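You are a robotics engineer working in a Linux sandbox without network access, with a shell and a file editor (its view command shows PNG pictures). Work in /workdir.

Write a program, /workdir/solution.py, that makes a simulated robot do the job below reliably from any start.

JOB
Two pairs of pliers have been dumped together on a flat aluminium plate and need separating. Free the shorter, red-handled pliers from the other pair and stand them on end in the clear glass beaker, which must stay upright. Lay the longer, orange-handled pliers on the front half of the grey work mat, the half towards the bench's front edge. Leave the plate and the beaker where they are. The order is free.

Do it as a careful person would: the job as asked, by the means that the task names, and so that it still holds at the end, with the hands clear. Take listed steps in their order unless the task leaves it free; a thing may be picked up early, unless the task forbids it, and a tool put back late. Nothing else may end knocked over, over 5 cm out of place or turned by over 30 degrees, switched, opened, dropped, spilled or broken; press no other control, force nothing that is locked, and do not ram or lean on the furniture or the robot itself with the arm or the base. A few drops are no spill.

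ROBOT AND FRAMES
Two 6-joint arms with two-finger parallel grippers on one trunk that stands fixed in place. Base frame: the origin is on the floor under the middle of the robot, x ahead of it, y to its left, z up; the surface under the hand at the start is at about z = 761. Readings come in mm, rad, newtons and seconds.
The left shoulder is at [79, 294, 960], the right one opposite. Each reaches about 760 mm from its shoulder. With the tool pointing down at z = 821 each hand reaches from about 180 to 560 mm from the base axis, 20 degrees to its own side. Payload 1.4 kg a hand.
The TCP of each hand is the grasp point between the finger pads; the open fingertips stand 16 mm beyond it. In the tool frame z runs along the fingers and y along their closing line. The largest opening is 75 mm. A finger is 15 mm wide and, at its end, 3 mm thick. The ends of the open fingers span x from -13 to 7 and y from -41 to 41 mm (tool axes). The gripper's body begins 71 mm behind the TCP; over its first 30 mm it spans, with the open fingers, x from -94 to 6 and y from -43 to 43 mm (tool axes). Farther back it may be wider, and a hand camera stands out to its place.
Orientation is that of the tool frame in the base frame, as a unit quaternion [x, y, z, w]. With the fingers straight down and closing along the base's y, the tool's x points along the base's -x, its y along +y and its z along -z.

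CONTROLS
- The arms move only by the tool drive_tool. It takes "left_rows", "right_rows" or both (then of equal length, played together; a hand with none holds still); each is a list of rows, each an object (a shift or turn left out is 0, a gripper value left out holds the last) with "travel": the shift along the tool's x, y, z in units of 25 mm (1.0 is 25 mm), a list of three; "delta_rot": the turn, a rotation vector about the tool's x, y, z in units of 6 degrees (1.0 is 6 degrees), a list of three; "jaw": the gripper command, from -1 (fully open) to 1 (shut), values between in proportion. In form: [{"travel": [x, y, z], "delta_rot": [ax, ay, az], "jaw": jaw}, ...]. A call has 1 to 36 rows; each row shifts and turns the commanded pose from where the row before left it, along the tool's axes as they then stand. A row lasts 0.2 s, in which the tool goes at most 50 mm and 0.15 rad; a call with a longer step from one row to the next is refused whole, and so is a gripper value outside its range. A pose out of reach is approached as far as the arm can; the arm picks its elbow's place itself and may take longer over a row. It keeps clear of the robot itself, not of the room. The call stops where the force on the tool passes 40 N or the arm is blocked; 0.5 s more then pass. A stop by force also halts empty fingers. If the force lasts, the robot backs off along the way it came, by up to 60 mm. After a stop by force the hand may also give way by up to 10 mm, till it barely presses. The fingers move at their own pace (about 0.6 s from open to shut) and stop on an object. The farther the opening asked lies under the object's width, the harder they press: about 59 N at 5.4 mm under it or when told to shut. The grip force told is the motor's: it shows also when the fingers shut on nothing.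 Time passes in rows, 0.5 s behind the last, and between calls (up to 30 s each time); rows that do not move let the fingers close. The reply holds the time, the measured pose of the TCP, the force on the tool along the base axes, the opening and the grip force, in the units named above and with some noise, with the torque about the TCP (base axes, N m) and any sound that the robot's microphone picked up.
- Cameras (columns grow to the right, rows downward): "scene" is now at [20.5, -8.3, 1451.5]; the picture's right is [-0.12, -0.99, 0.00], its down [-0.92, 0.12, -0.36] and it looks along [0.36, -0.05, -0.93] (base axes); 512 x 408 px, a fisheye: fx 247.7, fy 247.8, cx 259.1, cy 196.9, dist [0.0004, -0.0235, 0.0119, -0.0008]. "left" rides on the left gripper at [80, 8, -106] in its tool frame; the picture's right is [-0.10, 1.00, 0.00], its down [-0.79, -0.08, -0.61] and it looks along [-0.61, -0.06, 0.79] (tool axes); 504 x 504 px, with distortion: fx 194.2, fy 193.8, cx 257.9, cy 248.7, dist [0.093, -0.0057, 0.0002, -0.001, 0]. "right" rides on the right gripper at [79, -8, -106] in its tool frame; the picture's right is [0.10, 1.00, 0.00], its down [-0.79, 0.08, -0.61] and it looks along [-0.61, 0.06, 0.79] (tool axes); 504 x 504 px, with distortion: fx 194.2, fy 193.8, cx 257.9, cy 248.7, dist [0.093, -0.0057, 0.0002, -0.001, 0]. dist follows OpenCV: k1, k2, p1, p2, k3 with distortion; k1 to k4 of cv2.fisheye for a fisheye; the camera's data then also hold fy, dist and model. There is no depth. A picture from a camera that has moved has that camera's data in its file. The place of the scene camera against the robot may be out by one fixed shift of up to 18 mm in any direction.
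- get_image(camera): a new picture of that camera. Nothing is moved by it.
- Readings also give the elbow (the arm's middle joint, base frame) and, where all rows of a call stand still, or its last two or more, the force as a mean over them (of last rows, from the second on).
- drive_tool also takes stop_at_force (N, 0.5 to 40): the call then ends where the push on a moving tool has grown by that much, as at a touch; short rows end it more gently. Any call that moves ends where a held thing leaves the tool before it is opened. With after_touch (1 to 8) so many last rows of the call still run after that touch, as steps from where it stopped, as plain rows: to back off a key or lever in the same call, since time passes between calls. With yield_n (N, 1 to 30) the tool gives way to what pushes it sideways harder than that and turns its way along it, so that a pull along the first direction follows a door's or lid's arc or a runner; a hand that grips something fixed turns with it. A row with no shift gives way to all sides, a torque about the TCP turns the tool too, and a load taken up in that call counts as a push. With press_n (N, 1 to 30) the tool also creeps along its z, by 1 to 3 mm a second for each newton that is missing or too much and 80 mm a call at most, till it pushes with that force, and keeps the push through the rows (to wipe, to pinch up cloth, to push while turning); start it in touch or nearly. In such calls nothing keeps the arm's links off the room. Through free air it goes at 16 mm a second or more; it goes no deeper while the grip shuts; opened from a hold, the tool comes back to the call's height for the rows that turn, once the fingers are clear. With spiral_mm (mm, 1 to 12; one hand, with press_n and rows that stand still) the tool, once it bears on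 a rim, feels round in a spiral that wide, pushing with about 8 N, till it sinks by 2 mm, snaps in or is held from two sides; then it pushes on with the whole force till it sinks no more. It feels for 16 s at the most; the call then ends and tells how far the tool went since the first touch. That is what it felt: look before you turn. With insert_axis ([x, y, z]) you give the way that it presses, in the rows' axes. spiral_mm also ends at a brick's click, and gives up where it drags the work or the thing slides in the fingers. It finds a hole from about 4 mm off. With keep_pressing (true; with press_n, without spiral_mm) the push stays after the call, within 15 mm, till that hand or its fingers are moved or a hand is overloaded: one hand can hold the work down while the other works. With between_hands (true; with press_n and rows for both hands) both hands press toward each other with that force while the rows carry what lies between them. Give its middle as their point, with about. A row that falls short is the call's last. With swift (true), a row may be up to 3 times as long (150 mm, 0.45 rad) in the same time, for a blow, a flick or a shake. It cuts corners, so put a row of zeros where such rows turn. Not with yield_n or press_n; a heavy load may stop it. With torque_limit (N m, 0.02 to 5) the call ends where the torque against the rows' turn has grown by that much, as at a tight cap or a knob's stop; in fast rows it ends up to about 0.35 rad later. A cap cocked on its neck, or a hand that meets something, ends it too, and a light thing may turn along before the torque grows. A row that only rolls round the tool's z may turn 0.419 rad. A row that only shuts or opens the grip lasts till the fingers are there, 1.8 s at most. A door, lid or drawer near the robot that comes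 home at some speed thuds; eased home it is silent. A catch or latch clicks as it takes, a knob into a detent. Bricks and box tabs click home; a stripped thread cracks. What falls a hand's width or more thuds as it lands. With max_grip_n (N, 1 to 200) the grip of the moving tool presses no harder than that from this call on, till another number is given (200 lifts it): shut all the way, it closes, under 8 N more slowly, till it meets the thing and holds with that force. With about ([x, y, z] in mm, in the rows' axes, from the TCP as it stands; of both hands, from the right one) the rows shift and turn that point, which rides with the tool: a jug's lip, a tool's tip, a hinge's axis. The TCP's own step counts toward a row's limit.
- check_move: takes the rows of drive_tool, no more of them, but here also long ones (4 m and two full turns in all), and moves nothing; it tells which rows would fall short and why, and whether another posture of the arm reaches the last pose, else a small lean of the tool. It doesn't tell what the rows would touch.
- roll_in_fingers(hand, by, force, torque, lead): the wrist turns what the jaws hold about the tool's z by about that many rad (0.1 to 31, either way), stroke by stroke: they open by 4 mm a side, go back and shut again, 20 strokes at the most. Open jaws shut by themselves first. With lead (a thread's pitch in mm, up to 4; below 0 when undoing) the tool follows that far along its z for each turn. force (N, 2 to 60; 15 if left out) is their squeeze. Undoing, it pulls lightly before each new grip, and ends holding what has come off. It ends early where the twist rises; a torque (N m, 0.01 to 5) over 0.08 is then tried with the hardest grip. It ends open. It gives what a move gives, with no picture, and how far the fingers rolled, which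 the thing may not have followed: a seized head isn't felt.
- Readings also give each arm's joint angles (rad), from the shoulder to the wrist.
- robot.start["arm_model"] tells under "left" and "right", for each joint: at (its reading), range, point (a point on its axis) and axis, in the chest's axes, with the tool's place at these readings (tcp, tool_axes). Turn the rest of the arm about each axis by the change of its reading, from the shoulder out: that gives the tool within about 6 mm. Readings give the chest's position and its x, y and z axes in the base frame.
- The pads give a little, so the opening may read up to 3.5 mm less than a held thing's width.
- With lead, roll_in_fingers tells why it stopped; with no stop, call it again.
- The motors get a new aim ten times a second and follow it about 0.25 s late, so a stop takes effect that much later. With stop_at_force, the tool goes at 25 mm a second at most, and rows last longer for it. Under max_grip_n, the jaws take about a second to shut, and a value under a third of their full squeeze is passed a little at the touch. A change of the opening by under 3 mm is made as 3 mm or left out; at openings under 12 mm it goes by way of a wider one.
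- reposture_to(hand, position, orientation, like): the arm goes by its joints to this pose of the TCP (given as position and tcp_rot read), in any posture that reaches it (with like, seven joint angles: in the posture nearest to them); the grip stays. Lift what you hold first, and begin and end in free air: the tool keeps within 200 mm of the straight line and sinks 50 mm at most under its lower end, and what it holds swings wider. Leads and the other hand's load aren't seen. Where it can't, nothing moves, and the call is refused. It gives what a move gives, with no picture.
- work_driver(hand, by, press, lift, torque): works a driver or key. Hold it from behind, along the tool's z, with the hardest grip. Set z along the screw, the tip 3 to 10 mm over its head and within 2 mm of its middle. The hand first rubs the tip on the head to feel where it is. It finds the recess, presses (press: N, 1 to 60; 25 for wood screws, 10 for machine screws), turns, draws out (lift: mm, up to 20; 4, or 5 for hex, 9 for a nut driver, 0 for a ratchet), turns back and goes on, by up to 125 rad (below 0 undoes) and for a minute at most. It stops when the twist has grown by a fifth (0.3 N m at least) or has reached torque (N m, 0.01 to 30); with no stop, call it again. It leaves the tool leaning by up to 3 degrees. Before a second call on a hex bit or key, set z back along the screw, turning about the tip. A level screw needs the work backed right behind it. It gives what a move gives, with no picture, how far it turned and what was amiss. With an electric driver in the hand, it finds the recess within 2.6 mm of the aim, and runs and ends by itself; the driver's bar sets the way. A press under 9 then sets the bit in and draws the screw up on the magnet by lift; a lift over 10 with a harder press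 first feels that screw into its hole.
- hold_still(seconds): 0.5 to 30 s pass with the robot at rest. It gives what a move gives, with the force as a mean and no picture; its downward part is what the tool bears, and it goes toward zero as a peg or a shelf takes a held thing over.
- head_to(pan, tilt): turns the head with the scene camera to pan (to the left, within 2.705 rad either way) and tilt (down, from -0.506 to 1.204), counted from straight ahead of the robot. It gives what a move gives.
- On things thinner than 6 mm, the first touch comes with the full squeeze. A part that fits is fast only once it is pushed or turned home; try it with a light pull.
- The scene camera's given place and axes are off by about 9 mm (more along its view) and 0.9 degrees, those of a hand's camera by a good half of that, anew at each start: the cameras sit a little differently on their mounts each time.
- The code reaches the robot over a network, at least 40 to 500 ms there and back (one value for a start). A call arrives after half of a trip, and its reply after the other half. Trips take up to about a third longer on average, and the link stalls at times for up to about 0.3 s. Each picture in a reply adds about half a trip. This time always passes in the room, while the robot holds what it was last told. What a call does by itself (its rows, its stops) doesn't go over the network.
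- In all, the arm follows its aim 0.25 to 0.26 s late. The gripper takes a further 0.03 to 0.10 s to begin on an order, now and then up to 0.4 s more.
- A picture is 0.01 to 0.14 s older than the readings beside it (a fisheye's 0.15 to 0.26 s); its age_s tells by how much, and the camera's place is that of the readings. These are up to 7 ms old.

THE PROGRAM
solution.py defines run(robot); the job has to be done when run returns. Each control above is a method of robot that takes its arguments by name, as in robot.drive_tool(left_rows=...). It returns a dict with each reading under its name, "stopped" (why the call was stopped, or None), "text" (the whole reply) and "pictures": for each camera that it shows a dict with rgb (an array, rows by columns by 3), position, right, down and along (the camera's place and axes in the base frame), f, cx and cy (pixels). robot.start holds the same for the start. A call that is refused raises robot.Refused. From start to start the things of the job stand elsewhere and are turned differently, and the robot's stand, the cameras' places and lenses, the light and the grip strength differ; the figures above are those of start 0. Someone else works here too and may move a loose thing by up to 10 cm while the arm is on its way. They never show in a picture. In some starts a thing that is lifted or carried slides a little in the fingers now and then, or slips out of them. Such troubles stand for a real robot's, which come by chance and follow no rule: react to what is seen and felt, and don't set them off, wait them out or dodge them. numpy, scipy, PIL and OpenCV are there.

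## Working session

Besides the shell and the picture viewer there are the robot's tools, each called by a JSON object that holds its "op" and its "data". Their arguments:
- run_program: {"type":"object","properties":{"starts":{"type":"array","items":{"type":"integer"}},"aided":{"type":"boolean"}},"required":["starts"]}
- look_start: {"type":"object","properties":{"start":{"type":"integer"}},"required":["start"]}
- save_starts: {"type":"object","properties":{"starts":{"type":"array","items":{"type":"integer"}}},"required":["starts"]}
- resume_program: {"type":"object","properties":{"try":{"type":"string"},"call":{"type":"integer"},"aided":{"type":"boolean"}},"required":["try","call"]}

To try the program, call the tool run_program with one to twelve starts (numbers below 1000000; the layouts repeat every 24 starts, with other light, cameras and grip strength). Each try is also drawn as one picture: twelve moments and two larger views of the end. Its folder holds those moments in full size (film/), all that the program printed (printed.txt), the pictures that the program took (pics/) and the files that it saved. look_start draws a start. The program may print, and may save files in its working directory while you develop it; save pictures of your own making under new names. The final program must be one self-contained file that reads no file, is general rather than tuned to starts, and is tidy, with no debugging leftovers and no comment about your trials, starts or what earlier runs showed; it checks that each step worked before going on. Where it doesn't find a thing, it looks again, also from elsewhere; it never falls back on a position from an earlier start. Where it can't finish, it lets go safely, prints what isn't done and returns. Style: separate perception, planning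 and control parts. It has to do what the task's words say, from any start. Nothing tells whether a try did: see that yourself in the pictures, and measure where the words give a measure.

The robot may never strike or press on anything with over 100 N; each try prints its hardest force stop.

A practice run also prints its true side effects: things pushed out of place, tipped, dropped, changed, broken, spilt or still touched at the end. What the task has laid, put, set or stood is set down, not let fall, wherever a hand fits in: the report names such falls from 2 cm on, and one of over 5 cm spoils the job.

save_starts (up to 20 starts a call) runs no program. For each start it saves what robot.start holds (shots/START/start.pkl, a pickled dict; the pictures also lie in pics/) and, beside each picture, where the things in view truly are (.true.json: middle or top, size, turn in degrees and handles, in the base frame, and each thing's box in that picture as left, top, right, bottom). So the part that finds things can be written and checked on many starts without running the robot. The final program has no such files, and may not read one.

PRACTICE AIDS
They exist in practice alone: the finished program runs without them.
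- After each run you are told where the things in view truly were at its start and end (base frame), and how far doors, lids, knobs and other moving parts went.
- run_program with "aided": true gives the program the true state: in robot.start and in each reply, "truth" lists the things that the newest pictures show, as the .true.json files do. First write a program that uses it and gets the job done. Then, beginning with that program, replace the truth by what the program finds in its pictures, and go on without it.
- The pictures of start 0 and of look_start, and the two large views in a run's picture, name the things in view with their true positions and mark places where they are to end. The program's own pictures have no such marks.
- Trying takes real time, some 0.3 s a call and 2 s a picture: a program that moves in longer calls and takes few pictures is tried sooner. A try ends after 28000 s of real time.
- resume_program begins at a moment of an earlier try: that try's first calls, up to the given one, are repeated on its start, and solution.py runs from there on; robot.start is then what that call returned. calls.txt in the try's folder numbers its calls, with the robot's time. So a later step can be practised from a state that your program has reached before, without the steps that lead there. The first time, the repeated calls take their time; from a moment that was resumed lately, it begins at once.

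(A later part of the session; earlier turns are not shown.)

{"op": "run_program", "data": {"starts": [13,15,24,30,31,34,35,44,55,60,63,69]}}

```text
start 13: the program ran to its end; ended at 146 s after 102 calls; force stops 0; side effects: none; picture: runs/035_start13/film.png
truly, at the start (base frame, mm): pliers middle [370.0, 85.0, 789.0], turned -91.0 degrees; water pump pliers middle [370.0, 79.0, 777.0], turned -90.0 degrees; grey work mat top [580.0, 215.0, 762.0], turned -90.0 degrees; big fan flashlight button middle [540.0, 238.0, 910.0], slid to -0.0 (shut 0.0, open 1.0); aluminium cooling plate middle [370.0, 80.0, 765.0], turned -90.0 degrees; big fan flashlight middle [573.0, 228.0, 882.0], turned 73.0 degrees; lab beaker middle [356.0, -254.0, 808.0], turned 32.0 degrees; nail brush middle [510.0, -135.0, 778.0], turned -85.0 degrees; big fan flashlight tail cap middle [574.0, 228.0, 772.0], turned 73.0 degrees; cotton swab middle [545.0, -45.0, 764.0], turned -10.0 degrees; solder spool middle [541.0, -246.0, 782.0], turned -60.0 degrees; cotton swab middle [592.0, -144.0, 763.0], turned 4.0 degrees; cotton swab middle [596.0, -122.0, 763.0], turned -3.0 degrees; led board middle [600.0, -35.0, 764.0], turned -90.0 degrees; battery pack middle [570.0, 475.0, 816.0], turned 60.0 degrees; fine tweezers arm middle [634.0, -54.0, 765.0], turned to -0.0 degrees (shut 0.0, open 2.0)
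truly, at the end (base frame, mm): pliers middle [371.0, -247.0, 851.0], turned -91.0 degrees; water pump pliers middle [522.0, 288.0, 770.0], turned -92.0 degrees; grey work mat top [580.0, 215.0, 762.0], turned -90.0 degrees; lab beaker middle [357.0, -256.0, 808.0], turned 32.0 degrees; big fan flashlight middle [573.0, 228.0, 882.0], turned 73.0 degrees; battery pack middle [570.0, 475.0, 816.0], turned 60.0 degrees; battery cell middle [532.0, 556.0, 799.0], turned -90.0 degrees; soldering iron cord middle [543.0, -450.0, 767.0]; alcohol bottle cap middle [525.0, -685.0, 894.0], turned -80.0 degrees; cell rack middle [515.0, 590.0, 776.0], turned -90.0 degrees; solder spool middle [541.0, -246.0, 782.0], turned -60.0 degrees; battery cell middle [532.0, 624.0, 799.0], turned -20.0 degrees; aluminium cooling plate middle [371.0, 80.0, 765.0], turned -90.0 degrees; alcohol bottle middle [525.0, -685.0, 830.0], turned -80.0 degrees; soldering iron middle [644.0, -330.0, 807.0], turned 0.0 degrees; big fan flashlight tail cap middle [574.0, 228.0, 772.0], turned 73.0 degrees
truly, parts that move: big fan flashlight button slides from 0 (shut) to 1 (open) mm: -0 at the start, -0 to -0 on the way, -0 at the end; fine tweezers arm turns from 0 (shut) to 2 (open) degrees: -0 at the start, -0 to -0 on the way, -0 at the end; big fan flashlight cooling fan turns from 0 (shut) to 360 (open) degrees: -0 at the start, -0 to -0 on the way, -0 at the end; black tweezers arm turns from 0 (shut) to 4 (open) degrees: -0 at the start, -0 to -0 on the way, -0 at the end
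T 146

start 15: the program ran to its end; ended at 183 s after 117 calls; force stops 0; side effects: none; picture: runs/035_start15/film.png
truly, at the start (base frame, mm): pliers middle [370.0, 35.0, 789.0], turned -91.0 degrees; beaker top [353.0, -290.0, 765.0], turned -176.0 degrees; water pump pliers middle [370.0, 29.0, 777.0], turned -90.0 degrees; grey work mat top [580.0, 165.0, 762.0], turned -90.0 degrees; aluminium cooling plate middle [370.0, 30.0, 765.0], turned -90.0 degrees; lab beaker middle [355.0, -290.0, 808.0], turned -176.0 degrees; big fan flashlight button middle [540.0, 188.0, 910.0], slid to -0.0 (shut 0.0, open 1.0); big fan flashlight middle [573.0, 178.0, 882.0], turned 73.0 degrees; nail brush middle [510.0, -185.0, 778.0], turned -85.0 degrees; cotton swab middle [545.0, -95.0, 764.0], turned -10.0 degrees; big fan flashlight tail cap middle [574.0, 178.0, 772.0], turned 73.0 degrees; solder spool middle [541.0, -296.0, 782.0], turned -60.0 degrees; cotton swab middle [592.0, -194.0, 763.0], turned 4.0 degrees; cotton swab middle [596.0, -172.0, 763.0], turned -3.0 degrees; led board middle [600.0, -85.0, 764.0], turned -90.0 degrees; fine tweezers arm middle [634.0, -104.0, 765.0], turned to -0.0 degrees (shut 0.0, open 2.0)
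truly, at the end (base frame, mm): pliers middle [358.0, -276.0, 851.0], turned -63.0 degrees; beaker top [353.0, -291.0, 765.0], turned -176.0 degrees; water pump pliers middle [519.0, 57.0, 770.0], turned -88.0 degrees; grey work mat top [580.0, 165.0, 762.0], turned -90.0 degrees; lab beaker middle [355.0, -291.0, 808.0], turned -176.0 degrees; battery cell middle [532.0, 506.0, 799.0], turned -90.0 degrees; battery pack middle [570.0, 425.0, 816.0], turned 60.0 degrees; cell rack middle [515.0, 540.0, 776.0], turned -90.0 degrees; solder spool middle [541.0, -296.0, 782.0], turned -60.0 degrees; battery cell middle [532.0, 574.0, 799.0], turned -20.0 degrees; soldering iron cord middle [543.0, -500.0, 767.0]; big fan flashlight middle [573.0, 178.0, 882.0], turned 73.0 degrees; nail brush middle [510.0, -185.0, 778.0], turned -85.0 degrees; soldering iron middle [644.0, -380.0, 807.0], turned 0.0 degrees; charger lid middle [638.0, 580.0, 871.0], turned to -0.0 degrees (shut 0.0, open 105.0)
truly, parts that move: big fan flashlight button slides from 0 (shut) to 1 (open) mm: -0 at the start, -0 to -0 on the way, -0 at the end; fine tweezers arm turns from 0 (shut) to 2 (open) degrees: -0 at the start, -0 to -0 on the way, -0 at the end; big fan flashlight cooling fan turns from 0 (shut) to 360 (open) degrees: -0 at the start, -0 to -0 on the way, -0 at the end; charger lid turns from 0 (shut) to 105 (open) degrees: -0 at the start, -0 to -0 on the way, -0 at the end
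T 182

start 24: the program ran to its end; ended at 311 s after 195 calls; force stops 0; side effects: none; picture: runs/035_start24/film.png
truly, at the start (base frame, mm): pliers middle [320.0, 85.0, 789.0], turned -91.0 degrees; beaker top [352.0, -191.0, 765.0], turned -6.0 degrees; water pump pliers middle [320.0, 79.0, 777.0], turned -90.0 degrees; grey work mat top [530.0, 215.0, 762.0], turned -90.0 degrees; lab beaker middle [350.0, -191.0, 808.0], turned -6.0 degrees; big fan flashlight button middle [490.0, 238.0, 910.0], slid to -0.0 (shut 0.0, open 1.0); nail brush middle [460.0, -135.0, 778.0], turned -85.0 degrees; big fan flashlight middle [523.0, 228.0, 882.0], turned 73.0 degrees; aluminium cooling plate middle [320.0, 80.0, 765.0], turned -90.0 degrees; solder spool middle [491.0, -246.0, 782.0], turned -60.0 degrees; cotton swab middle [495.0, -45.0, 764.0], turned -10.0 degrees; cotton swab middle [542.0, -144.0, 763.0], turned 4.0 degrees; cotton swab middle [546.0, -122.0, 763.0], turned -3.0 degrees; led board middle [550.0, -35.0, 764.0], turned -90.0 degrees; big fan flashlight tail cap middle [524.0, 228.0, 772.0], turned 73.0 degrees; fine tweezers arm middle [584.0, -54.0, 765.0], turned to -0.0 degrees (shut 0.0, open 2.0)
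truly, at the end (base frame, mm): pliers middle [365.0, -186.0, 850.0], turned -105.0 degrees; beaker top [354.0, -196.0, 765.0], turned -6.0 degrees; water pump pliers middle [467.0, 176.0, 770.0], turned 93.0 degrees; grey work mat top [530.0, 215.0, 762.0], turned -90.0 degrees; big fan flashlight middle [523.0, 228.0, 882.0], turned 73.0 degrees; lab beaker middle [353.0, -196.0, 808.0], turned -6.0 degrees; battery pack middle [520.0, 475.0, 816.0], turned 60.0 degrees; battery cell middle [482.0, 556.0, 799.0], turned -90.0 degrees; soldering iron cord middle [493.0, -450.0, 767.0]; alcohol bottle cap middle [475.0, -685.0, 894.0], turned -80.0 degrees; cell rack middle [465.0, 590.0, 776.0], turned -90.0 degrees; solder spool middle [491.0, -246.0, 782.0], turned -60.0 degrees; soldering iron middle [594.0, -330.0, 807.0], turned 0.0 degrees; big fan flashlight tail cap middle [524.0, 228.0, 772.0], turned 73.0 degrees; alcohol bottle middle [475.0, -685.0, 830.0], turned -80.0 degrees; solder station heat dial middle [579.0, -511.0, 795.0], turned to -120.0 degrees (shut -120.0, open 120.0)
truly, parts that move: big fan flashlight button slides from 0 (shut) to 1 (open) mm: -0 at the start, -0 to -0 on the way, -0 at the end; fine tweezers arm turns from 0 (shut) to 2 (open) degrees: -0 at the start, -0 to -0 on the way, -0 at the end; big fan flashlight cooling fan turns from 0 (shut) to 360 (open) degrees: -0 at the start, -0 to -0 on the way, -0 at the end; solder station heat dial turns from -120 (shut) to 120 (open) degrees: -120 at the start, -120 to -120 on the way, -120 at the end
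40 Setback: the red pliers have slipped out of the fingers.
169 Setback: the orange pliers have slipped out of the fingers.
216 Setback: the orange pliers have slipped out of the fingers.
T 311

start 30: the program ran to its end; ended at 832 s after 577 calls; force stops 0; side effects: none; picture: runs/035_start30/film.png
truly, at the start (base frame, mm): pliers middle [370.0, 85.0, 789.0], turned -91.0 degrees; beaker top [293.0, -127.0, 765.0], turned -137.0 degrees; water pump pliers middle [370.0, 79.0, 777.0], turned -90.0 degrees; grey work mat top [580.0, 215.0, 762.0], turned -90.0 degrees; lab beaker middle [294.0, -126.0, 808.0], turned -137.0 degrees; aluminium cooling plate middle [370.0, 80.0, 765.0], turned -90.0 degrees; nail brush middle [510.0, -135.0, 778.0], turned -85.0 degrees; big fan flashlight button middle [540.0, 238.0, 910.0], slid to -0.0 (shut 0.0, open 1.0); big fan flashlight middle [573.0, 228.0, 882.0], turned 73.0 degrees; cotton swab middle [545.0, -45.0, 764.0], turned -10.0 degrees; solder spool middle [541.0, -246.0, 782.0], turned -60.0 degrees; cotton swab middle [592.0, -144.0, 763.0], turned 4.0 degrees; cotton swab middle [596.0, -122.0, 763.0], turned -3.0 degrees; led board middle [600.0, -35.0, 764.0], turned -90.0 degrees; fine tweezers arm middle [634.0, -54.0, 765.0], turned to -0.0 degrees (shut 0.0, open 2.0); big fan flashlight tail cap middle [574.0, 228.0, 772.0], turned 73.0 degrees
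truly, at the end (base frame, mm): pliers middle [306.0, -126.0, 849.0], turned -159.0 degrees; water pump pliers middle [517.0, 168.0, 770.0], turned 92.0 degrees; grey work mat top [580.0, 215.0, 762.0], turned -90.0 degrees; lab beaker middle [294.0, -127.0, 808.0], turned -137.0 degrees; big fan flashlight middle [573.0, 228.0, 882.0], turned 73.0 degrees; battery pack middle [570.0, 475.0, 816.0], turned 60.0 degrees; battery cell middle [532.0, 556.0, 799.0], turned -90.0 degrees; soldering iron cord middle [543.0, -450.0, 767.0]; alcohol bottle cap middle [525.0, -685.0, 894.0], turned -80.0 degrees; cell rack middle [515.0, 590.0, 776.0], turned -90.0 degrees; solder spool middle [541.0, -246.0, 782.0], turned -60.0 degrees; battery cell middle [532.0, 624.0, 799.0], turned -20.0 degrees; aluminium cooling plate middle [363.0, 90.0, 765.0], turned -89.0 degrees; alcohol bottle middle [525.0, -685.0, 830.0], turned -80.0 degrees; soldering iron middle [644.0, -330.0, 807.0], turned 0.0 degrees
truly, parts that move: big fan flashlight button slides from 0 (shut) to 1 (open) mm: -0 at the start, -0 to -0 on the way, -0 at the end; fine tweezers arm turns from 0 (shut) to 2 (open) degrees: -0 at the start, -0 to -0 on the way, -0 at the end; big fan flashlight cooling fan turns from 0 (shut) to 360 (open) degrees: -0 at the start, -0 to -0 on the way, -0 at the end; charger lid turns from 0 (shut) to 105 (open) degrees: -0 at the start, -0 to -0 on the way, -0 at the end; charger go key slides from 0 (shut) to 2 (open) mm: -0 at the start, -0 to -0 on the way, -0 at the end
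35 Setback: the red pliers have slipped out of the fingers.
91 Setback: the fingers did not shut on the red pliers alone.
154 Setback: the red pliers have slipped out of the fingers.
198 Setback: the pliers have shifted in the fingers.
235 Setback: the pliers are held up above the surface.
239 Setback: the red pliers have slipped out of the fingers.
286 Setback: the red pliers have slipped out of the fingers.
337 Setback: the orange pliers came along.
384 Setback: the orange pliers came along.
439 Setback: the beaker is not where it was.
475 Setback: the beaker is not where it was.
511 Setback: the beaker is not where it was.
548 Setback: the beaker is not where it was.
751 Setback: the orange pliers have slipped out of the fingers.
T 832

start 31: the program ran to its end; ended at 407 s after 256 calls; force stops 1, the hardest at 40 N; side effects: none; picture: runs/035_start31/film.png
truly, at the start (base frame, mm): pliers middle [320.0, 35.0, 789.0], turned -91.0 degrees; beaker top [271.0, -194.0, 765.0], turned -42.0 degrees; water pump pliers middle [320.0, 29.0, 777.0], turned -90.0 degrees; grey work mat top [530.0, 165.0, 762.0], turned -90.0 degrees; big fan flashlight button middle [490.0, 188.0, 910.0], slid to -0.0 (shut 0.0, open 1.0); aluminium cooling plate middle [320.0, 30.0, 765.0], turned -90.0 degrees; lab beaker middle [270.0, -193.0, 808.0], turned -42.0 degrees; big fan flashlight middle [523.0, 178.0, 882.0], turned 73.0 degrees; big fan flashlight tail cap middle [524.0, 178.0, 772.0], turned 73.0 degrees; nail brush middle [460.0, -185.0, 778.0], turned -85.0 degrees; solder spool middle [491.0, -296.0, 782.0], turned -60.0 degrees; cotton swab middle [495.0, -95.0, 764.0], turned -10.0 degrees; cotton swab middle [542.0, -194.0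, 763.0], turned 4.0 degrees; led board middle [550.0, -85.0, 764.0], turned -90.0 degrees; cotton swab middle [546.0, -172.0, 763.0], turned -3.0 degrees; fine tweezers arm middle [584.0, -104.0, 765.0], turned to -0.0 degrees (shut 0.0, open 2.0)
truly, at the end (base frame, mm): pliers middle [285.0, -195.0, 849.0], turned 142.0 degrees; beaker top [271.0, -194.0, 765.0], turned -42.0 degrees; water pump pliers middle [462.0, 305.0, 770.0], turned -93.0 degrees; grey work mat top [530.0, 165.0, 762.0], turned -90.0 degrees; lab beaker middle [270.0, -193.0, 808.0], turned -42.0 degrees; battery cell middle [482.0, 506.0, 799.0], turned -90.0 degrees; battery pack middle [520.0, 425.0, 816.0], turned 60.0 degrees; cell rack middle [465.0, 540.0, 776.0], turned -90.0 degrees; solder spool middle [491.0, -296.0, 782.0], turned -60.0 degrees; battery cell middle [482.0, 574.0, 799.0], turned -20.0 degrees; soldering iron cord middle [493.0, -500.0, 767.0]; big fan flashlight middle [523.0, 178.0, 882.0], turned 73.0 degrees; soldering iron middle [594.0, -380.0, 807.0], turned 0.0 degrees; nail brush middle [460.0, -185.0, 778.0], turned -85.0 degrees; charger lid middle [588.0, 580.0, 871.0], turned to -0.0 degrees (shut 0.0, open 105.0); soldering iron stand middle [590.0, -380.0, 788.0], turned -90.0 degrees
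truly, parts that move: big fan flashlight button slides from 0 (shut) to 1 (open) mm: -0 at the start, -0 to -0 on the way, -0 at the end; fine tweezers arm turns from 0 (shut) to 2 (open) degrees: -0 at the start, -0 to -0 on the way, -0 at the end; charger go key slides from 0 (shut) to 2 (open) mm: -0 at the start, -0 to -0 on the way, -0 at the end; charger lid turns from 0 (shut) to 105 (open) degrees: -0 at the start, -0 to -0 on the way, -0 at the end; big fan flashlight cooling fan turns from 0 (shut) to 360 (open) degrees: -0 at the start, -0 to -0 on the way, -0 at the end
36 Setback: the fingers did not shut on the red pliers alone.
77 Setback: the fingers did not shut on the red pliers alone.
166 Setback: the red pliers are not where they were.
200 Setback: the left arm was stopped: stopped in row 2 (left hand): the force on the tool passed its limit at 40 N (the readings are from after the stop); the commanded pose is now the measured one.
336 Setback: the orange pliers have slipped out of the fingers.
T 407

start 34: the program ran to its end; ended at 338 s after 200 calls; force stops 0; side effects: none; picture: runs/035_start34/film.png
truly, at the start (base frame, mm): pliers middle [370.0, 85.0, 789.0], turned -91.0 degrees; beaker top [400.0, -258.0, 765.0], turned -70.0 degrees; water pump pliers middle [370.0, 79.0, 777.0], turned -90.0 degrees; grey work mat top [580.0, 215.0, 762.0], turned -90.0 degrees; lab beaker middle [399.0, -256.0, 808.0], turned -70.0 degrees; nail brush middle [510.0, -135.0, 778.0], turned -85.0 degrees; aluminium cooling plate middle [370.0, 80.0, 765.0], turned -90.0 degrees; cotton swab middle [545.0, -45.0, 764.0], turned -10.0 degrees; solder spool middle [541.0, -246.0, 782.0], turned -60.0 degrees; big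 fan flashlight button middle [540.0, 238.0, 910.0], slid to -0.0 (shut 0.0, open 1.0); cotton swab middle [592.0, -144.0, 763.0], turned 4.0 degrees; cotton swab middle [596.0, -122.0, 763.0], turned -3.0 degrees; led board middle [600.0, -35.0, 764.0], turned -90.0 degrees; big fan flashlight middle [573.0, 228.0, 882.0], turned 73.0 degrees; fine tweezers arm middle [634.0, -54.0, 765.0], turned to -0.0 degrees (shut 0.0, open 2.0); fine tweezers middle [643.0, -49.0, 763.0], turned 28.0 degrees
truly, at the end (base frame, mm): pliers middle [407.0, -244.0, 849.0], turned -73.0 degrees; water pump pliers middle [526.0, 132.0, 770.0], turned 92.0 degrees; grey work mat top [580.0, 215.0, 762.0], turned -90.0 degrees; lab beaker middle [399.0, -256.0, 808.0], turned -70.0 degrees; big fan flashlight middle [573.0, 228.0, 882.0], turned 73.0 degrees; battery pack middle [570.0, 475.0, 816.0], turned 60.0 degrees; battery cell middle [532.0, 556.0, 799.0], turned -90.0 degrees; soldering iron cord middle [543.0, -450.0, 767.0]; cell rack middle [515.0, 590.0, 776.0], turned -90.0 degrees; alcohol bottle cap middle [525.0, -685.0, 894.0], turned -80.0 degrees; battery cell middle [532.0, 624.0, 799.0], turned -20.0 degrees; solder spool middle [541.0, -246.0, 782.0], turned -60.0 degrees; alcohol bottle middle [525.0, -685.0, 830.0], turned -80.0 degrees; soldering iron middle [644.0, -330.0, 807.0], turned 0.0 degrees; aluminium cooling plate middle [370.0, 79.0, 765.0], turned -90.0 degrees
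truly, parts that move: big fan flashlight button slides from 0 (shut) to 1 (open) mm: -0 at the start, -0 to -0 on the way, -0 at the end; fine tweezers arm turns from 0 (shut) to 2 (open) degrees: -0 at the start, -0 to -0 on the way, -0 at the end; big fan flashlight cooling fan turns from 0 (shut) to 360 (open) degrees: -0 at the start, -0 to -0 on the way, -0 at the end; charger lid turns from 0 (shut) to 105 (open) degrees: -0 at the start, -0 to -0 on the way, -0 at the end
42 Setback: the red pliers have slipped out of the fingers.
184 Setback: the orange pliers have slipped out of the fingers.
238 Setback: the orange pliers have slipped out of the fingers.
T 337

start 35: the program ran to its end; ended at 158 s after 114 calls; force stops 0; side effects: none; picture: runs/035_start35/film.png
truly, at the start (base frame, mm): pliers middle [420.0, 135.0, 789.0], turned -91.0 degrees; beaker top [446.0, -98.0, 765.0], turned -114.0 degrees; water pump pliers middle [420.0, 129.0, 777.0], turned -90.0 degrees; grey work mat top [630.0, 265.0, 762.0], turned -90.0 degrees; lab beaker middle [447.0, -96.0, 808.0], turned -114.0 degrees; aluminium cooling plate middle [420.0, 130.0, 765.0], turned -90.0 degrees; big fan flashlight button middle [590.0, 288.0, 910.0], slid to -0.0 (shut 0.0, open 1.0); big fan flashlight middle [623.0, 278.0, 882.0], turned 73.0 degrees; nail brush middle [560.0, -85.0, 778.0], turned -85.0 degrees; big fan flashlight tail cap middle [624.0, 278.0, 772.0], turned 73.0 degrees; cotton swab middle [595.0, 5.0, 764.0], turned -10.0 degrees; solder spool middle [591.0, -196.0, 782.0], turned -60.0 degrees; led board middle [650.0, 15.0, 764.0], turned -90.0 degrees
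truly, at the end (base frame, mm): pliers middle [459.0, -93.0, 850.0], turned -100.0 degrees; water pump pliers middle [574.0, 202.0, 770.0], turned 92.0 degrees; grey work mat top [630.0, 265.0, 762.0], turned -90.0 degrees; big fan flashlight middle [623.0, 278.0, 882.0], turned 73.0 degrees; alcohol bottle cap middle [575.0, -635.0, 894.0], turned -80.0 degrees; aluminium cooling plate middle [420.0, 130.0, 765.0], turned -90.0 degrees; soldering iron cord middle [593.0, -400.0, 767.0]; lab beaker middle [447.0, -97.0, 808.0], turned -114.0 degrees; battery pack middle [620.0, 525.0, 816.0], turned 60.0 degrees; alcohol bottle middle [575.0, -635.0, 830.0], turned -80.0 degrees; battery cell middle [582.0, 606.0, 799.0], turned -90.0 degrees
truly, parts that move: big fan flashlight button slides from 0 (shut) to 1 (open) mm: -0 at the start, -0 to -0 on the way, -0 at the end; fine tweezers arm turns from 0 (shut) to 2 (open) degrees: -0 at the start, -0 to -0 on the way, -0 at the end; big fan flashlight cooling fan turns from 0 (shut) to 360 (open) degrees: -0 at the start, -0 to -0 on the way, -0 at the end
T 158

start 44: the program ran to its end; ended at 420 s after 259 calls; force stops 0; side effects: none; picture: runs/035_start44/film.png
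truly, at the start (base frame, mm): pliers middle [370.0, 35.0, 789.0], turned -91.0 degrees; beaker top [289.0, -189.0, 765.0], turned 118.0 degrees; water pump pliers middle [370.0, 29.0, 777.0], turned -90.0 degrees; grey work mat top [580.0, 165.0, 762.0], turned -90.0 degrees; lab beaker middle [290.0, -191.0, 808.0], turned 118.0 degrees; aluminium cooling plate middle [370.0, 30.0, 765.0], turned -90.0 degrees; big fan flashlight button middle [540.0, 188.0, 910.0], slid to -0.0 (shut 0.0, open 1.0); big fan flashlight middle [573.0, 178.0, 882.0], turned 73.0 degrees; nail brush middle [510.0, -185.0, 778.0], turned -85.0 degrees; big fan flashlight tail cap middle [574.0, 178.0, 772.0], turned 73.0 degrees; cotton swab middle [545.0, -95.0, 764.0], turned -10.0 degrees; solder spool middle [541.0, -296.0, 782.0], turned -60.0 degrees; cotton swab middle [592.0, -194.0, 763.0], turned 4.0 degrees; cotton swab middle [596.0, -172.0, 763.0], turned -3.0 degrees; led board middle [600.0, -85.0, 764.0], turned -90.0 degrees; fine tweezers arm middle [634.0, -104.0, 765.0], turned to -0.0 degrees (shut 0.0, open 2.0)
truly, at the end (base frame, mm): pliers middle [301.0, -199.0, 851.0], turned 45.0 degrees; beaker top [290.0, -188.0, 765.0], turned 115.0 degrees; water pump pliers middle [518.0, 278.0, 770.0], turned -93.0 degrees; grey work mat top [580.0, 165.0, 762.0], turned -90.0 degrees; lab beaker middle [291.0, -189.0, 808.0], turned 115.0 degrees; battery cell middle [532.0, 506.0, 799.0], turned -90.0 degrees; battery pack middle [570.0, 425.0, 816.0], turned 60.0 degrees; cell rack middle [515.0, 540.0, 776.0], turned -90.0 degrees; battery cell middle [532.0, 574.0, 799.0], turned -20.0 degrees; solder spool middle [541.0, -296.0, 782.0], turned -60.0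 degrees; soldering iron cord middle [543.0, -500.0, 767.0]; big fan flashlight middle [573.0, 178.0, 882.0], turned 73.0 degrees; nail brush middle [510.0, -185.0, 778.0], turned -85.0 degrees; soldering iron middle [644.0, -380.0, 807.0], turned 0.0 degrees; alcohol bottle cap middle [525.0, -735.0, 894.0], turned -80.0 degrees; charger lid middle [638.0, 580.0, 871.0], turned to -0.0 degrees (shut 0.0, open 105.0)
truly, parts that move: big fan flashlight button slides from 0 (shut) to 1 (open) mm: -0 at the start, -0 to -0 on the way, -0 at the end; fine tweezers arm turns from 0 (shut) to 2 (open) degrees: -0 at the start, -0 to -0 on the way, -0 at the end; charger go key slides from 0 (shut) to 2 (open) mm: -0 at the start, -0 to -0 on the way, -0 at the end; big fan flashlight cooling fan turns from 0 (shut) to 360 (open) degrees: -0 at the start, -0 to -0 on the way, -0 at the end; charger lid turns from 0 (shut) to 105 (open) degrees: -0 at the start, -0 to -0 on the way, -0 at the end
138 Setback: the orange pliers are not where they were.
237 Setback: the orange pliers have slipped out of the fingers.
285 Setback: the orange pliers have slipped out of the fingers.
334 Setback: the orange pliers have slipped out of the fingers.
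T 419

start 55: the program ran to its end; ended at 518 s after 303 calls; force stops 0; side effects: pump pliers tipped; picture: runs/035_start55/film.png
truly, at the start (base frame, mm): pliers middle [320.0, 35.0, 789.0], turned -91.0 degrees; beaker top [271.0, -194.0, 765.0], turned -42.0 degrees; water pump pliers middle [320.0, 29.0, 777.0], turned -90.0 degrees; grey work mat top [530.0, 165.0, 762.0], turned -90.0 degrees; big fan flashlight button middle [490.0, 188.0, 910.0], slid to -0.0 (shut 0.0, open 1.0); aluminium cooling plate middle [320.0, 30.0, 765.0], turned -90.0 degrees; big fan flashlight middle [523.0, 178.0, 882.0], turned 73.0 degrees; lab beaker middle [270.0, -193.0, 808.0], turned -42.0 degrees; big fan flashlight tail cap middle [524.0, 178.0, 772.0], turned 73.0 degrees; nail brush middle [460.0, -185.0, 778.0], turned -85.0 degrees; cotton swab middle [495.0, -95.0, 764.0], turned -10.0 degrees; solder spool middle [491.0, -296.0, 782.0], turned -60.0 degrees; battery pack middle [520.0, 425.0, 816.0], turned 60.0 degrees; led board middle [550.0, -85.0, 764.0], turned -90.0 degrees; cotton swab middle [546.0, -172.0, 763.0], turned -3.0 degrees; cotton swab middle [542.0, -194.0, 763.0], turned 4.0 degrees
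truly, at the end (base frame, mm): pliers middle [261.0, -184.0, 848.0], turned -34.0 degrees; beaker top [271.0, -195.0, 765.0], turned -42.0 degrees; water pump pliers middle [473.0, 56.0, 770.0], turned 93.0 degrees; grey work mat top [530.0, 165.0, 762.0], turned -90.0 degrees; lab beaker middle [270.0, -194.0, 808.0], turned -42.0 degrees; battery cell middle [482.0, 506.0, 799.0], turned -90.0 degrees; battery pack middle [520.0, 425.0, 816.0], turned 60.0 degrees; cell rack middle [465.0, 540.0, 776.0], turned -90.0 degrees; solder spool middle [491.0, -296.0, 782.0], turned -60.0 degrees; battery cell middle [482.0, 574.0, 799.0], turned -20.0 degrees; big fan flashlight middle [523.0, 178.0, 882.0], turned 73.0 degrees; soldering iron cord middle [493.0, -500.0, 767.0]; soldering iron middle [594.0, -380.0, 807.0], turned 0.0 degrees; nail brush middle [460.0, -185.0, 778.0], turned -85.0 degrees; charger lid middle [588.0, 580.0, 871.0], turned to -0.0 degrees (shut 0.0, open 105.0); soldering iron stand middle [590.0, -380.0, 788.0], turned -90.0 degrees
truly, parts that move: big fan flashlight button slides from 0 (shut) to 1 (open) mm: -0 at the start, -0 to -0 on the way, -0 at the end; charger go key slides from 0 (shut) to 2 (open) mm: -0 at the start, -0 to -0 on the way, -0 at the end; charger lid turns from 0 (shut) to 105 (open) degrees: -0 at the start, -0 to -0 on the way, -0 at the end; fine tweezers arm turns from 0 (shut) to 2 (open) degrees: -0 at the start, -0 to -0 on the way, -0 at the end; big fan flashlight cooling fan turns from 0 (shut) to 360 (open) degrees: -0 at the start, -0 to -0 on the way, -0 at the end
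38 Setback: the fingers did not shut on the red pliers alone.
79 Setback: the fingers did not shut on the red pliers alone.
143 Setback: the left arm was stopped: stopped in row 2 (left hand): the held thing left the tool; the commanded pose is now the measured one.
144 Setback: the red pliers have slipped out of the fingers.
165 Setback: the red pliers are not where they were.
433 Setback: the orange pliers have slipped out of the fingers.
T 518

start 60: the program ran to its end; ended at 145 s after 112 calls; force stops 0; side effects: none; picture: runs/035_start60/film.png
truly, at the start (base frame, mm): pliers middle [420.0, 85.0, 789.0], turned -91.0 degrees; beaker top [326.0, -238.0, 765.0], turned 119.0 degrees; water pump pliers middle [420.0, 79.0, 777.0], turned -90.0 degrees; grey work mat top [630.0, 215.0, 762.0], turned -90.0 degrees; lab beaker middle [327.0, -240.0, 808.0], turned 119.0 degrees; aluminium cooling plate middle [420.0, 80.0, 765.0], turned -90.0 degrees; nail brush middle [560.0, -135.0, 778.0], turned -85.0 degrees; solder spool middle [591.0, -246.0, 782.0], turned -60.0 degrees; big fan flashlight middle [623.0, 228.0, 882.0], turned 73.0 degrees; cotton swab middle [642.0, -144.0, 763.0], turned 4.0 degrees; cotton swab middle [646.0, -122.0, 763.0], turned -3.0 degrees; soldering iron middle [694.0, -330.0, 807.0], turned 0.0 degrees; led board middle [690.0, -220.0, 762.0], turned -10.0 degrees; led board middle [650.0, -35.0, 764.0], turned -90.0 degrees; soldering iron cord middle [593.0, -450.0, 767.0]; soldering iron stand middle [690.0, -330.0, 788.0], turned -90.0 degrees
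truly, at the end (base frame, mm): pliers middle [339.0, -231.0, 850.0], turned -107.0 degrees; water pump pliers middle [572.0, 295.0, 770.0], turned -91.0 degrees; grey work mat top [630.0, 215.0, 762.0], turned -90.0 degrees; lab beaker middle [327.0, -241.0, 808.0], turned 120.0 degrees; big fan flashlight middle [623.0, 228.0, 882.0], turned 73.0 degrees; battery cell middle [582.0, 556.0, 799.0], turned -90.0 degrees; battery pack middle [620.0, 475.0, 816.0], turned 60.0 degrees; soldering iron cord middle [593.0, -450.0, 767.0]; cell rack middle [565.0, 590.0, 776.0], turned -90.0 degrees; alcohol bottle cap middle [575.0, -685.0, 894.0], turned -80.0 degrees; solder spool middle [591.0, -246.0, 782.0], turned -60.0 degrees
truly, parts that move: fine tweezers arm turns from 0 (shut) to 2 (open) degrees: -0 at the start, -0 to -0 on the way, -0 at the end; big fan flashlight button slides from 0 (shut) to 1 (open) mm: -0 at the start, -0 to -0 on the way, -0 at the end; big fan flashlight cooling fan turns from 0 (shut) to 360 (open) degrees: -0 at the start, -0 to -0 on the way, -0 at the end; charger lid turns from 0 (shut) to 105 (open) degrees: -0 at the start, -0 to -0 on the way, -0 at the end; black tweezers arm turns from 0 (shut) to 4 (open) degrees: -0 at the start, -0 to -0 on the way, -0 at the end
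T 144

start 63: the program ran to its end; ended at 214 s after 139 calls; force stops 0; side effects: none; picture: runs/035_start63/film.png
truly, at the start (base frame, mm): pliers middle [370.0, 35.0, 789.0], turned -91.0 degrees; water pump pliers middle [370.0, 29.0, 777.0], turned -90.0 degrees; grey work mat top [580.0, 165.0, 762.0], turned -90.0 degrees; lab beaker middle [355.0, -290.0, 808.0], turned -176.0 degrees; aluminium cooling plate middle [370.0, 30.0, 765.0], turned -90.0 degrees; battery cell middle [532.0, 506.0, 799.0], turned -90.0 degrees; nail brush middle [510.0, -185.0, 778.0], turned -85.0 degrees; cell rack middle [515.0, 540.0, 776.0], turned -90.0 degrees; battery pack middle [570.0, 425.0, 816.0], turned 60.0 degrees; cotton swab middle [545.0, -95.0, 764.0], turned -10.0 degrees; big fan flashlight cooling fan middle [537.0, 189.0, 940.0], turned to -0.0 degrees (shut 0.0, open 360.0); charger go key middle [606.0, 537.0, 797.0], slid to -0.0 (shut 0.0, open 2.0); cotton swab middle [592.0, -194.0, 763.0], turned 4.0 degrees; cotton swab middle [596.0, -172.0, 763.0], turned -3.0 degrees; screw dish middle [515.0, 680.0, 770.0], turned -90.0 degrees; led board middle [600.0, -85.0, 764.0], turned -90.0 degrees
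truly, at the end (base frame, mm): pliers middle [359.0, -277.0, 850.0], turned -67.0 degrees; water pump pliers middle [521.0, 210.0, 770.0], turned -93.0 degrees; grey work mat top [580.0, 165.0, 762.0], turned -90.0 degrees; lab beaker middle [356.0, -292.0, 808.0], turned -176.0 degrees; battery cell middle [532.0, 506.0, 799.0], turned -90.0 degrees; battery pack middle [570.0, 425.0, 816.0], turned 60.0 degrees; cell rack middle [515.0, 540.0, 776.0], turned -90.0 degrees; battery cell middle [532.0, 574.0, 799.0], turned -20.0 degrees; solder spool middle [541.0, -296.0, 782.0], turned -60.0 degrees; soldering iron cord middle [543.0, -500.0, 767.0]; big fan flashlight middle [574.0, 178.0, 882.0], turned 73.0 degrees; nail brush middle [510.0, -185.0, 778.0], turned -85.0 degrees; soldering iron middle [644.0, -380.0, 807.0], turned 0.0 degrees; charger lid middle [638.0, 580.0, 871.0], turned to -0.0 degrees (shut 0.0, open 105.0)
truly, parts that move: big fan flashlight cooling fan turns from 0 (shut) to 360 (open) degrees: -0 at the start, -0 to -0 on the way, -0 at the end; charger go key slides from 0 (shut) to 2 (open) mm: -0 at the start, -0 to -0 on the way, -0 at the end; fine tweezers arm turns from 0 (shut) to 2 (open) degrees: -0 at the start, -0 to -0 on the way, -0 at the end; charger lid turns from 0 (shut) to 105 (open) degrees: -0 at the start, -0 to -0 on the way, -0 at the end; big fan flashlight button slides from 0 (shut) to 1 (open) mm: -0 at the start, -0 to -0 on the way, -0 at the end
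136 Setback: the orange pliers have slipped out of the fingers.
T 213

start 69: the program ran to its end; ended at 194 s after 139 calls; force stops 0; side effects: none; picture: runs/035_start69/film.png
truly, at the start (base frame, mm): pliers middle [370.0, 85.0, 789.0], turned -91.0 degrees; beaker top [407.0, -186.0, 765.0], turned 86.0 degrees; water pump pliers middle [370.0, 79.0, 777.0], turned -90.0 degrees; grey work mat top [580.0, 215.0, 762.0], turned -90.0 degrees; lab beaker middle [407.0, -188.0, 808.0], turned 86.0 degrees; aluminium cooling plate middle [370.0, 80.0, 765.0], turned -90.0 degrees; big fan flashlight middle [573.0, 228.0, 882.0], turned 73.0 degrees; nail brush middle [510.0, -135.0, 778.0], turned -85.0 degrees; cotton swab middle [545.0, -45.0, 764.0], turned -10.0 degrees; big fan flashlight tail cap middle [574.0, 228.0, 772.0], turned 73.0 degrees; solder spool middle [541.0, -246.0, 782.0], turned -60.0 degrees; cotton swab middle [592.0, -144.0, 763.0], turned 4.0 degrees; cotton swab middle [596.0, -122.0, 763.0], turned -3.0 degrees; led board middle [600.0, -35.0, 764.0], turned -90.0 degrees; fine tweezers arm middle [634.0, -54.0, 765.0], turned to -0.0 degrees (shut 0.0, open 2.0)
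truly, at the end (base frame, mm): pliers middle [416.0, -178.0, 849.0], turned -109.0 degrees; beaker top [407.0, -187.0, 765.0], turned 86.0 degrees; water pump pliers middle [517.0, 128.0, 770.0], turned 92.0 degrees; grey work mat top [580.0, 215.0, 762.0], turned -90.0 degrees; lab beaker middle [407.0, -189.0, 808.0], turned 86.0 degrees; big fan flashlight middle [573.0, 228.0, 882.0], turned 73.0 degrees; battery pack middle [570.0, 475.0, 816.0], turned 60.0 degrees; battery cell middle [532.0, 556.0, 799.0], turned -90.0 degrees; soldering iron cord middle [543.0, -450.0, 767.0]; cell rack middle [515.0, 590.0, 776.0], turned -90.0 degrees; alcohol bottle cap middle [525.0, -685.0, 894.0], turned -80.0 degrees; solder spool middle [541.0, -246.0, 782.0], turned -60.0 degrees; battery cell middle [532.0, 624.0, 799.0], turned -20.0 degrees; soldering iron middle [644.0, -330.0, 807.0], turned 0.0 degrees; aluminium cooling plate middle [372.0, 79.0, 765.0], turned -90.0 degrees; alcohol bottle middle [525.0, -685.0, 830.0], turned -80.0 degrees
truly, parts that move: fine tweezers arm turns from 0 (shut) to 2 (open) degrees: -0 at the start, -0 to -0 on the way, -0 at the end; big fan flashlight button slides from 0 (shut) to 1 (open) mm: -0 at the start, -0 to -0 on the way, -0 at the end; big fan flashlight cooling fan turns from 0 (shut) to 360 (open) degrees: -0 at the start, -0 to -0 on the way, -0 at the end; charger lid turns from 0 (shut) to 105 (open) degrees: -0 at the start, -0 to -0 on the way, -0 at the end
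112 Setback: the orange pliers have slipped out of the fingers.
T 193
```

```bash
cd /workdir && ls runs | tail -30 && wc -l src/*.py
```

```text
031_start56
031_start57
031_start58
031_start59
032_start60
032_start61
032_start62
032_start63
032_start64
032_start65
032_start66
032_start67
032_start68
032_start69
032_start70
032_start71
033_start0
034_start63
035_start13
035_start15
035_start24
035_start30
035_start31
035_start34
035_start35
035_start44
035_start55
035_start60
035_start63
035_start69
  102 src/p0_base.py
  379 src/p1a_perception.py
  171 src/p1b_survey.py
   83 src/p1c_hand.py
  493 src/p2_planning.py
  513 src/p3_control.py
 1741 total
```

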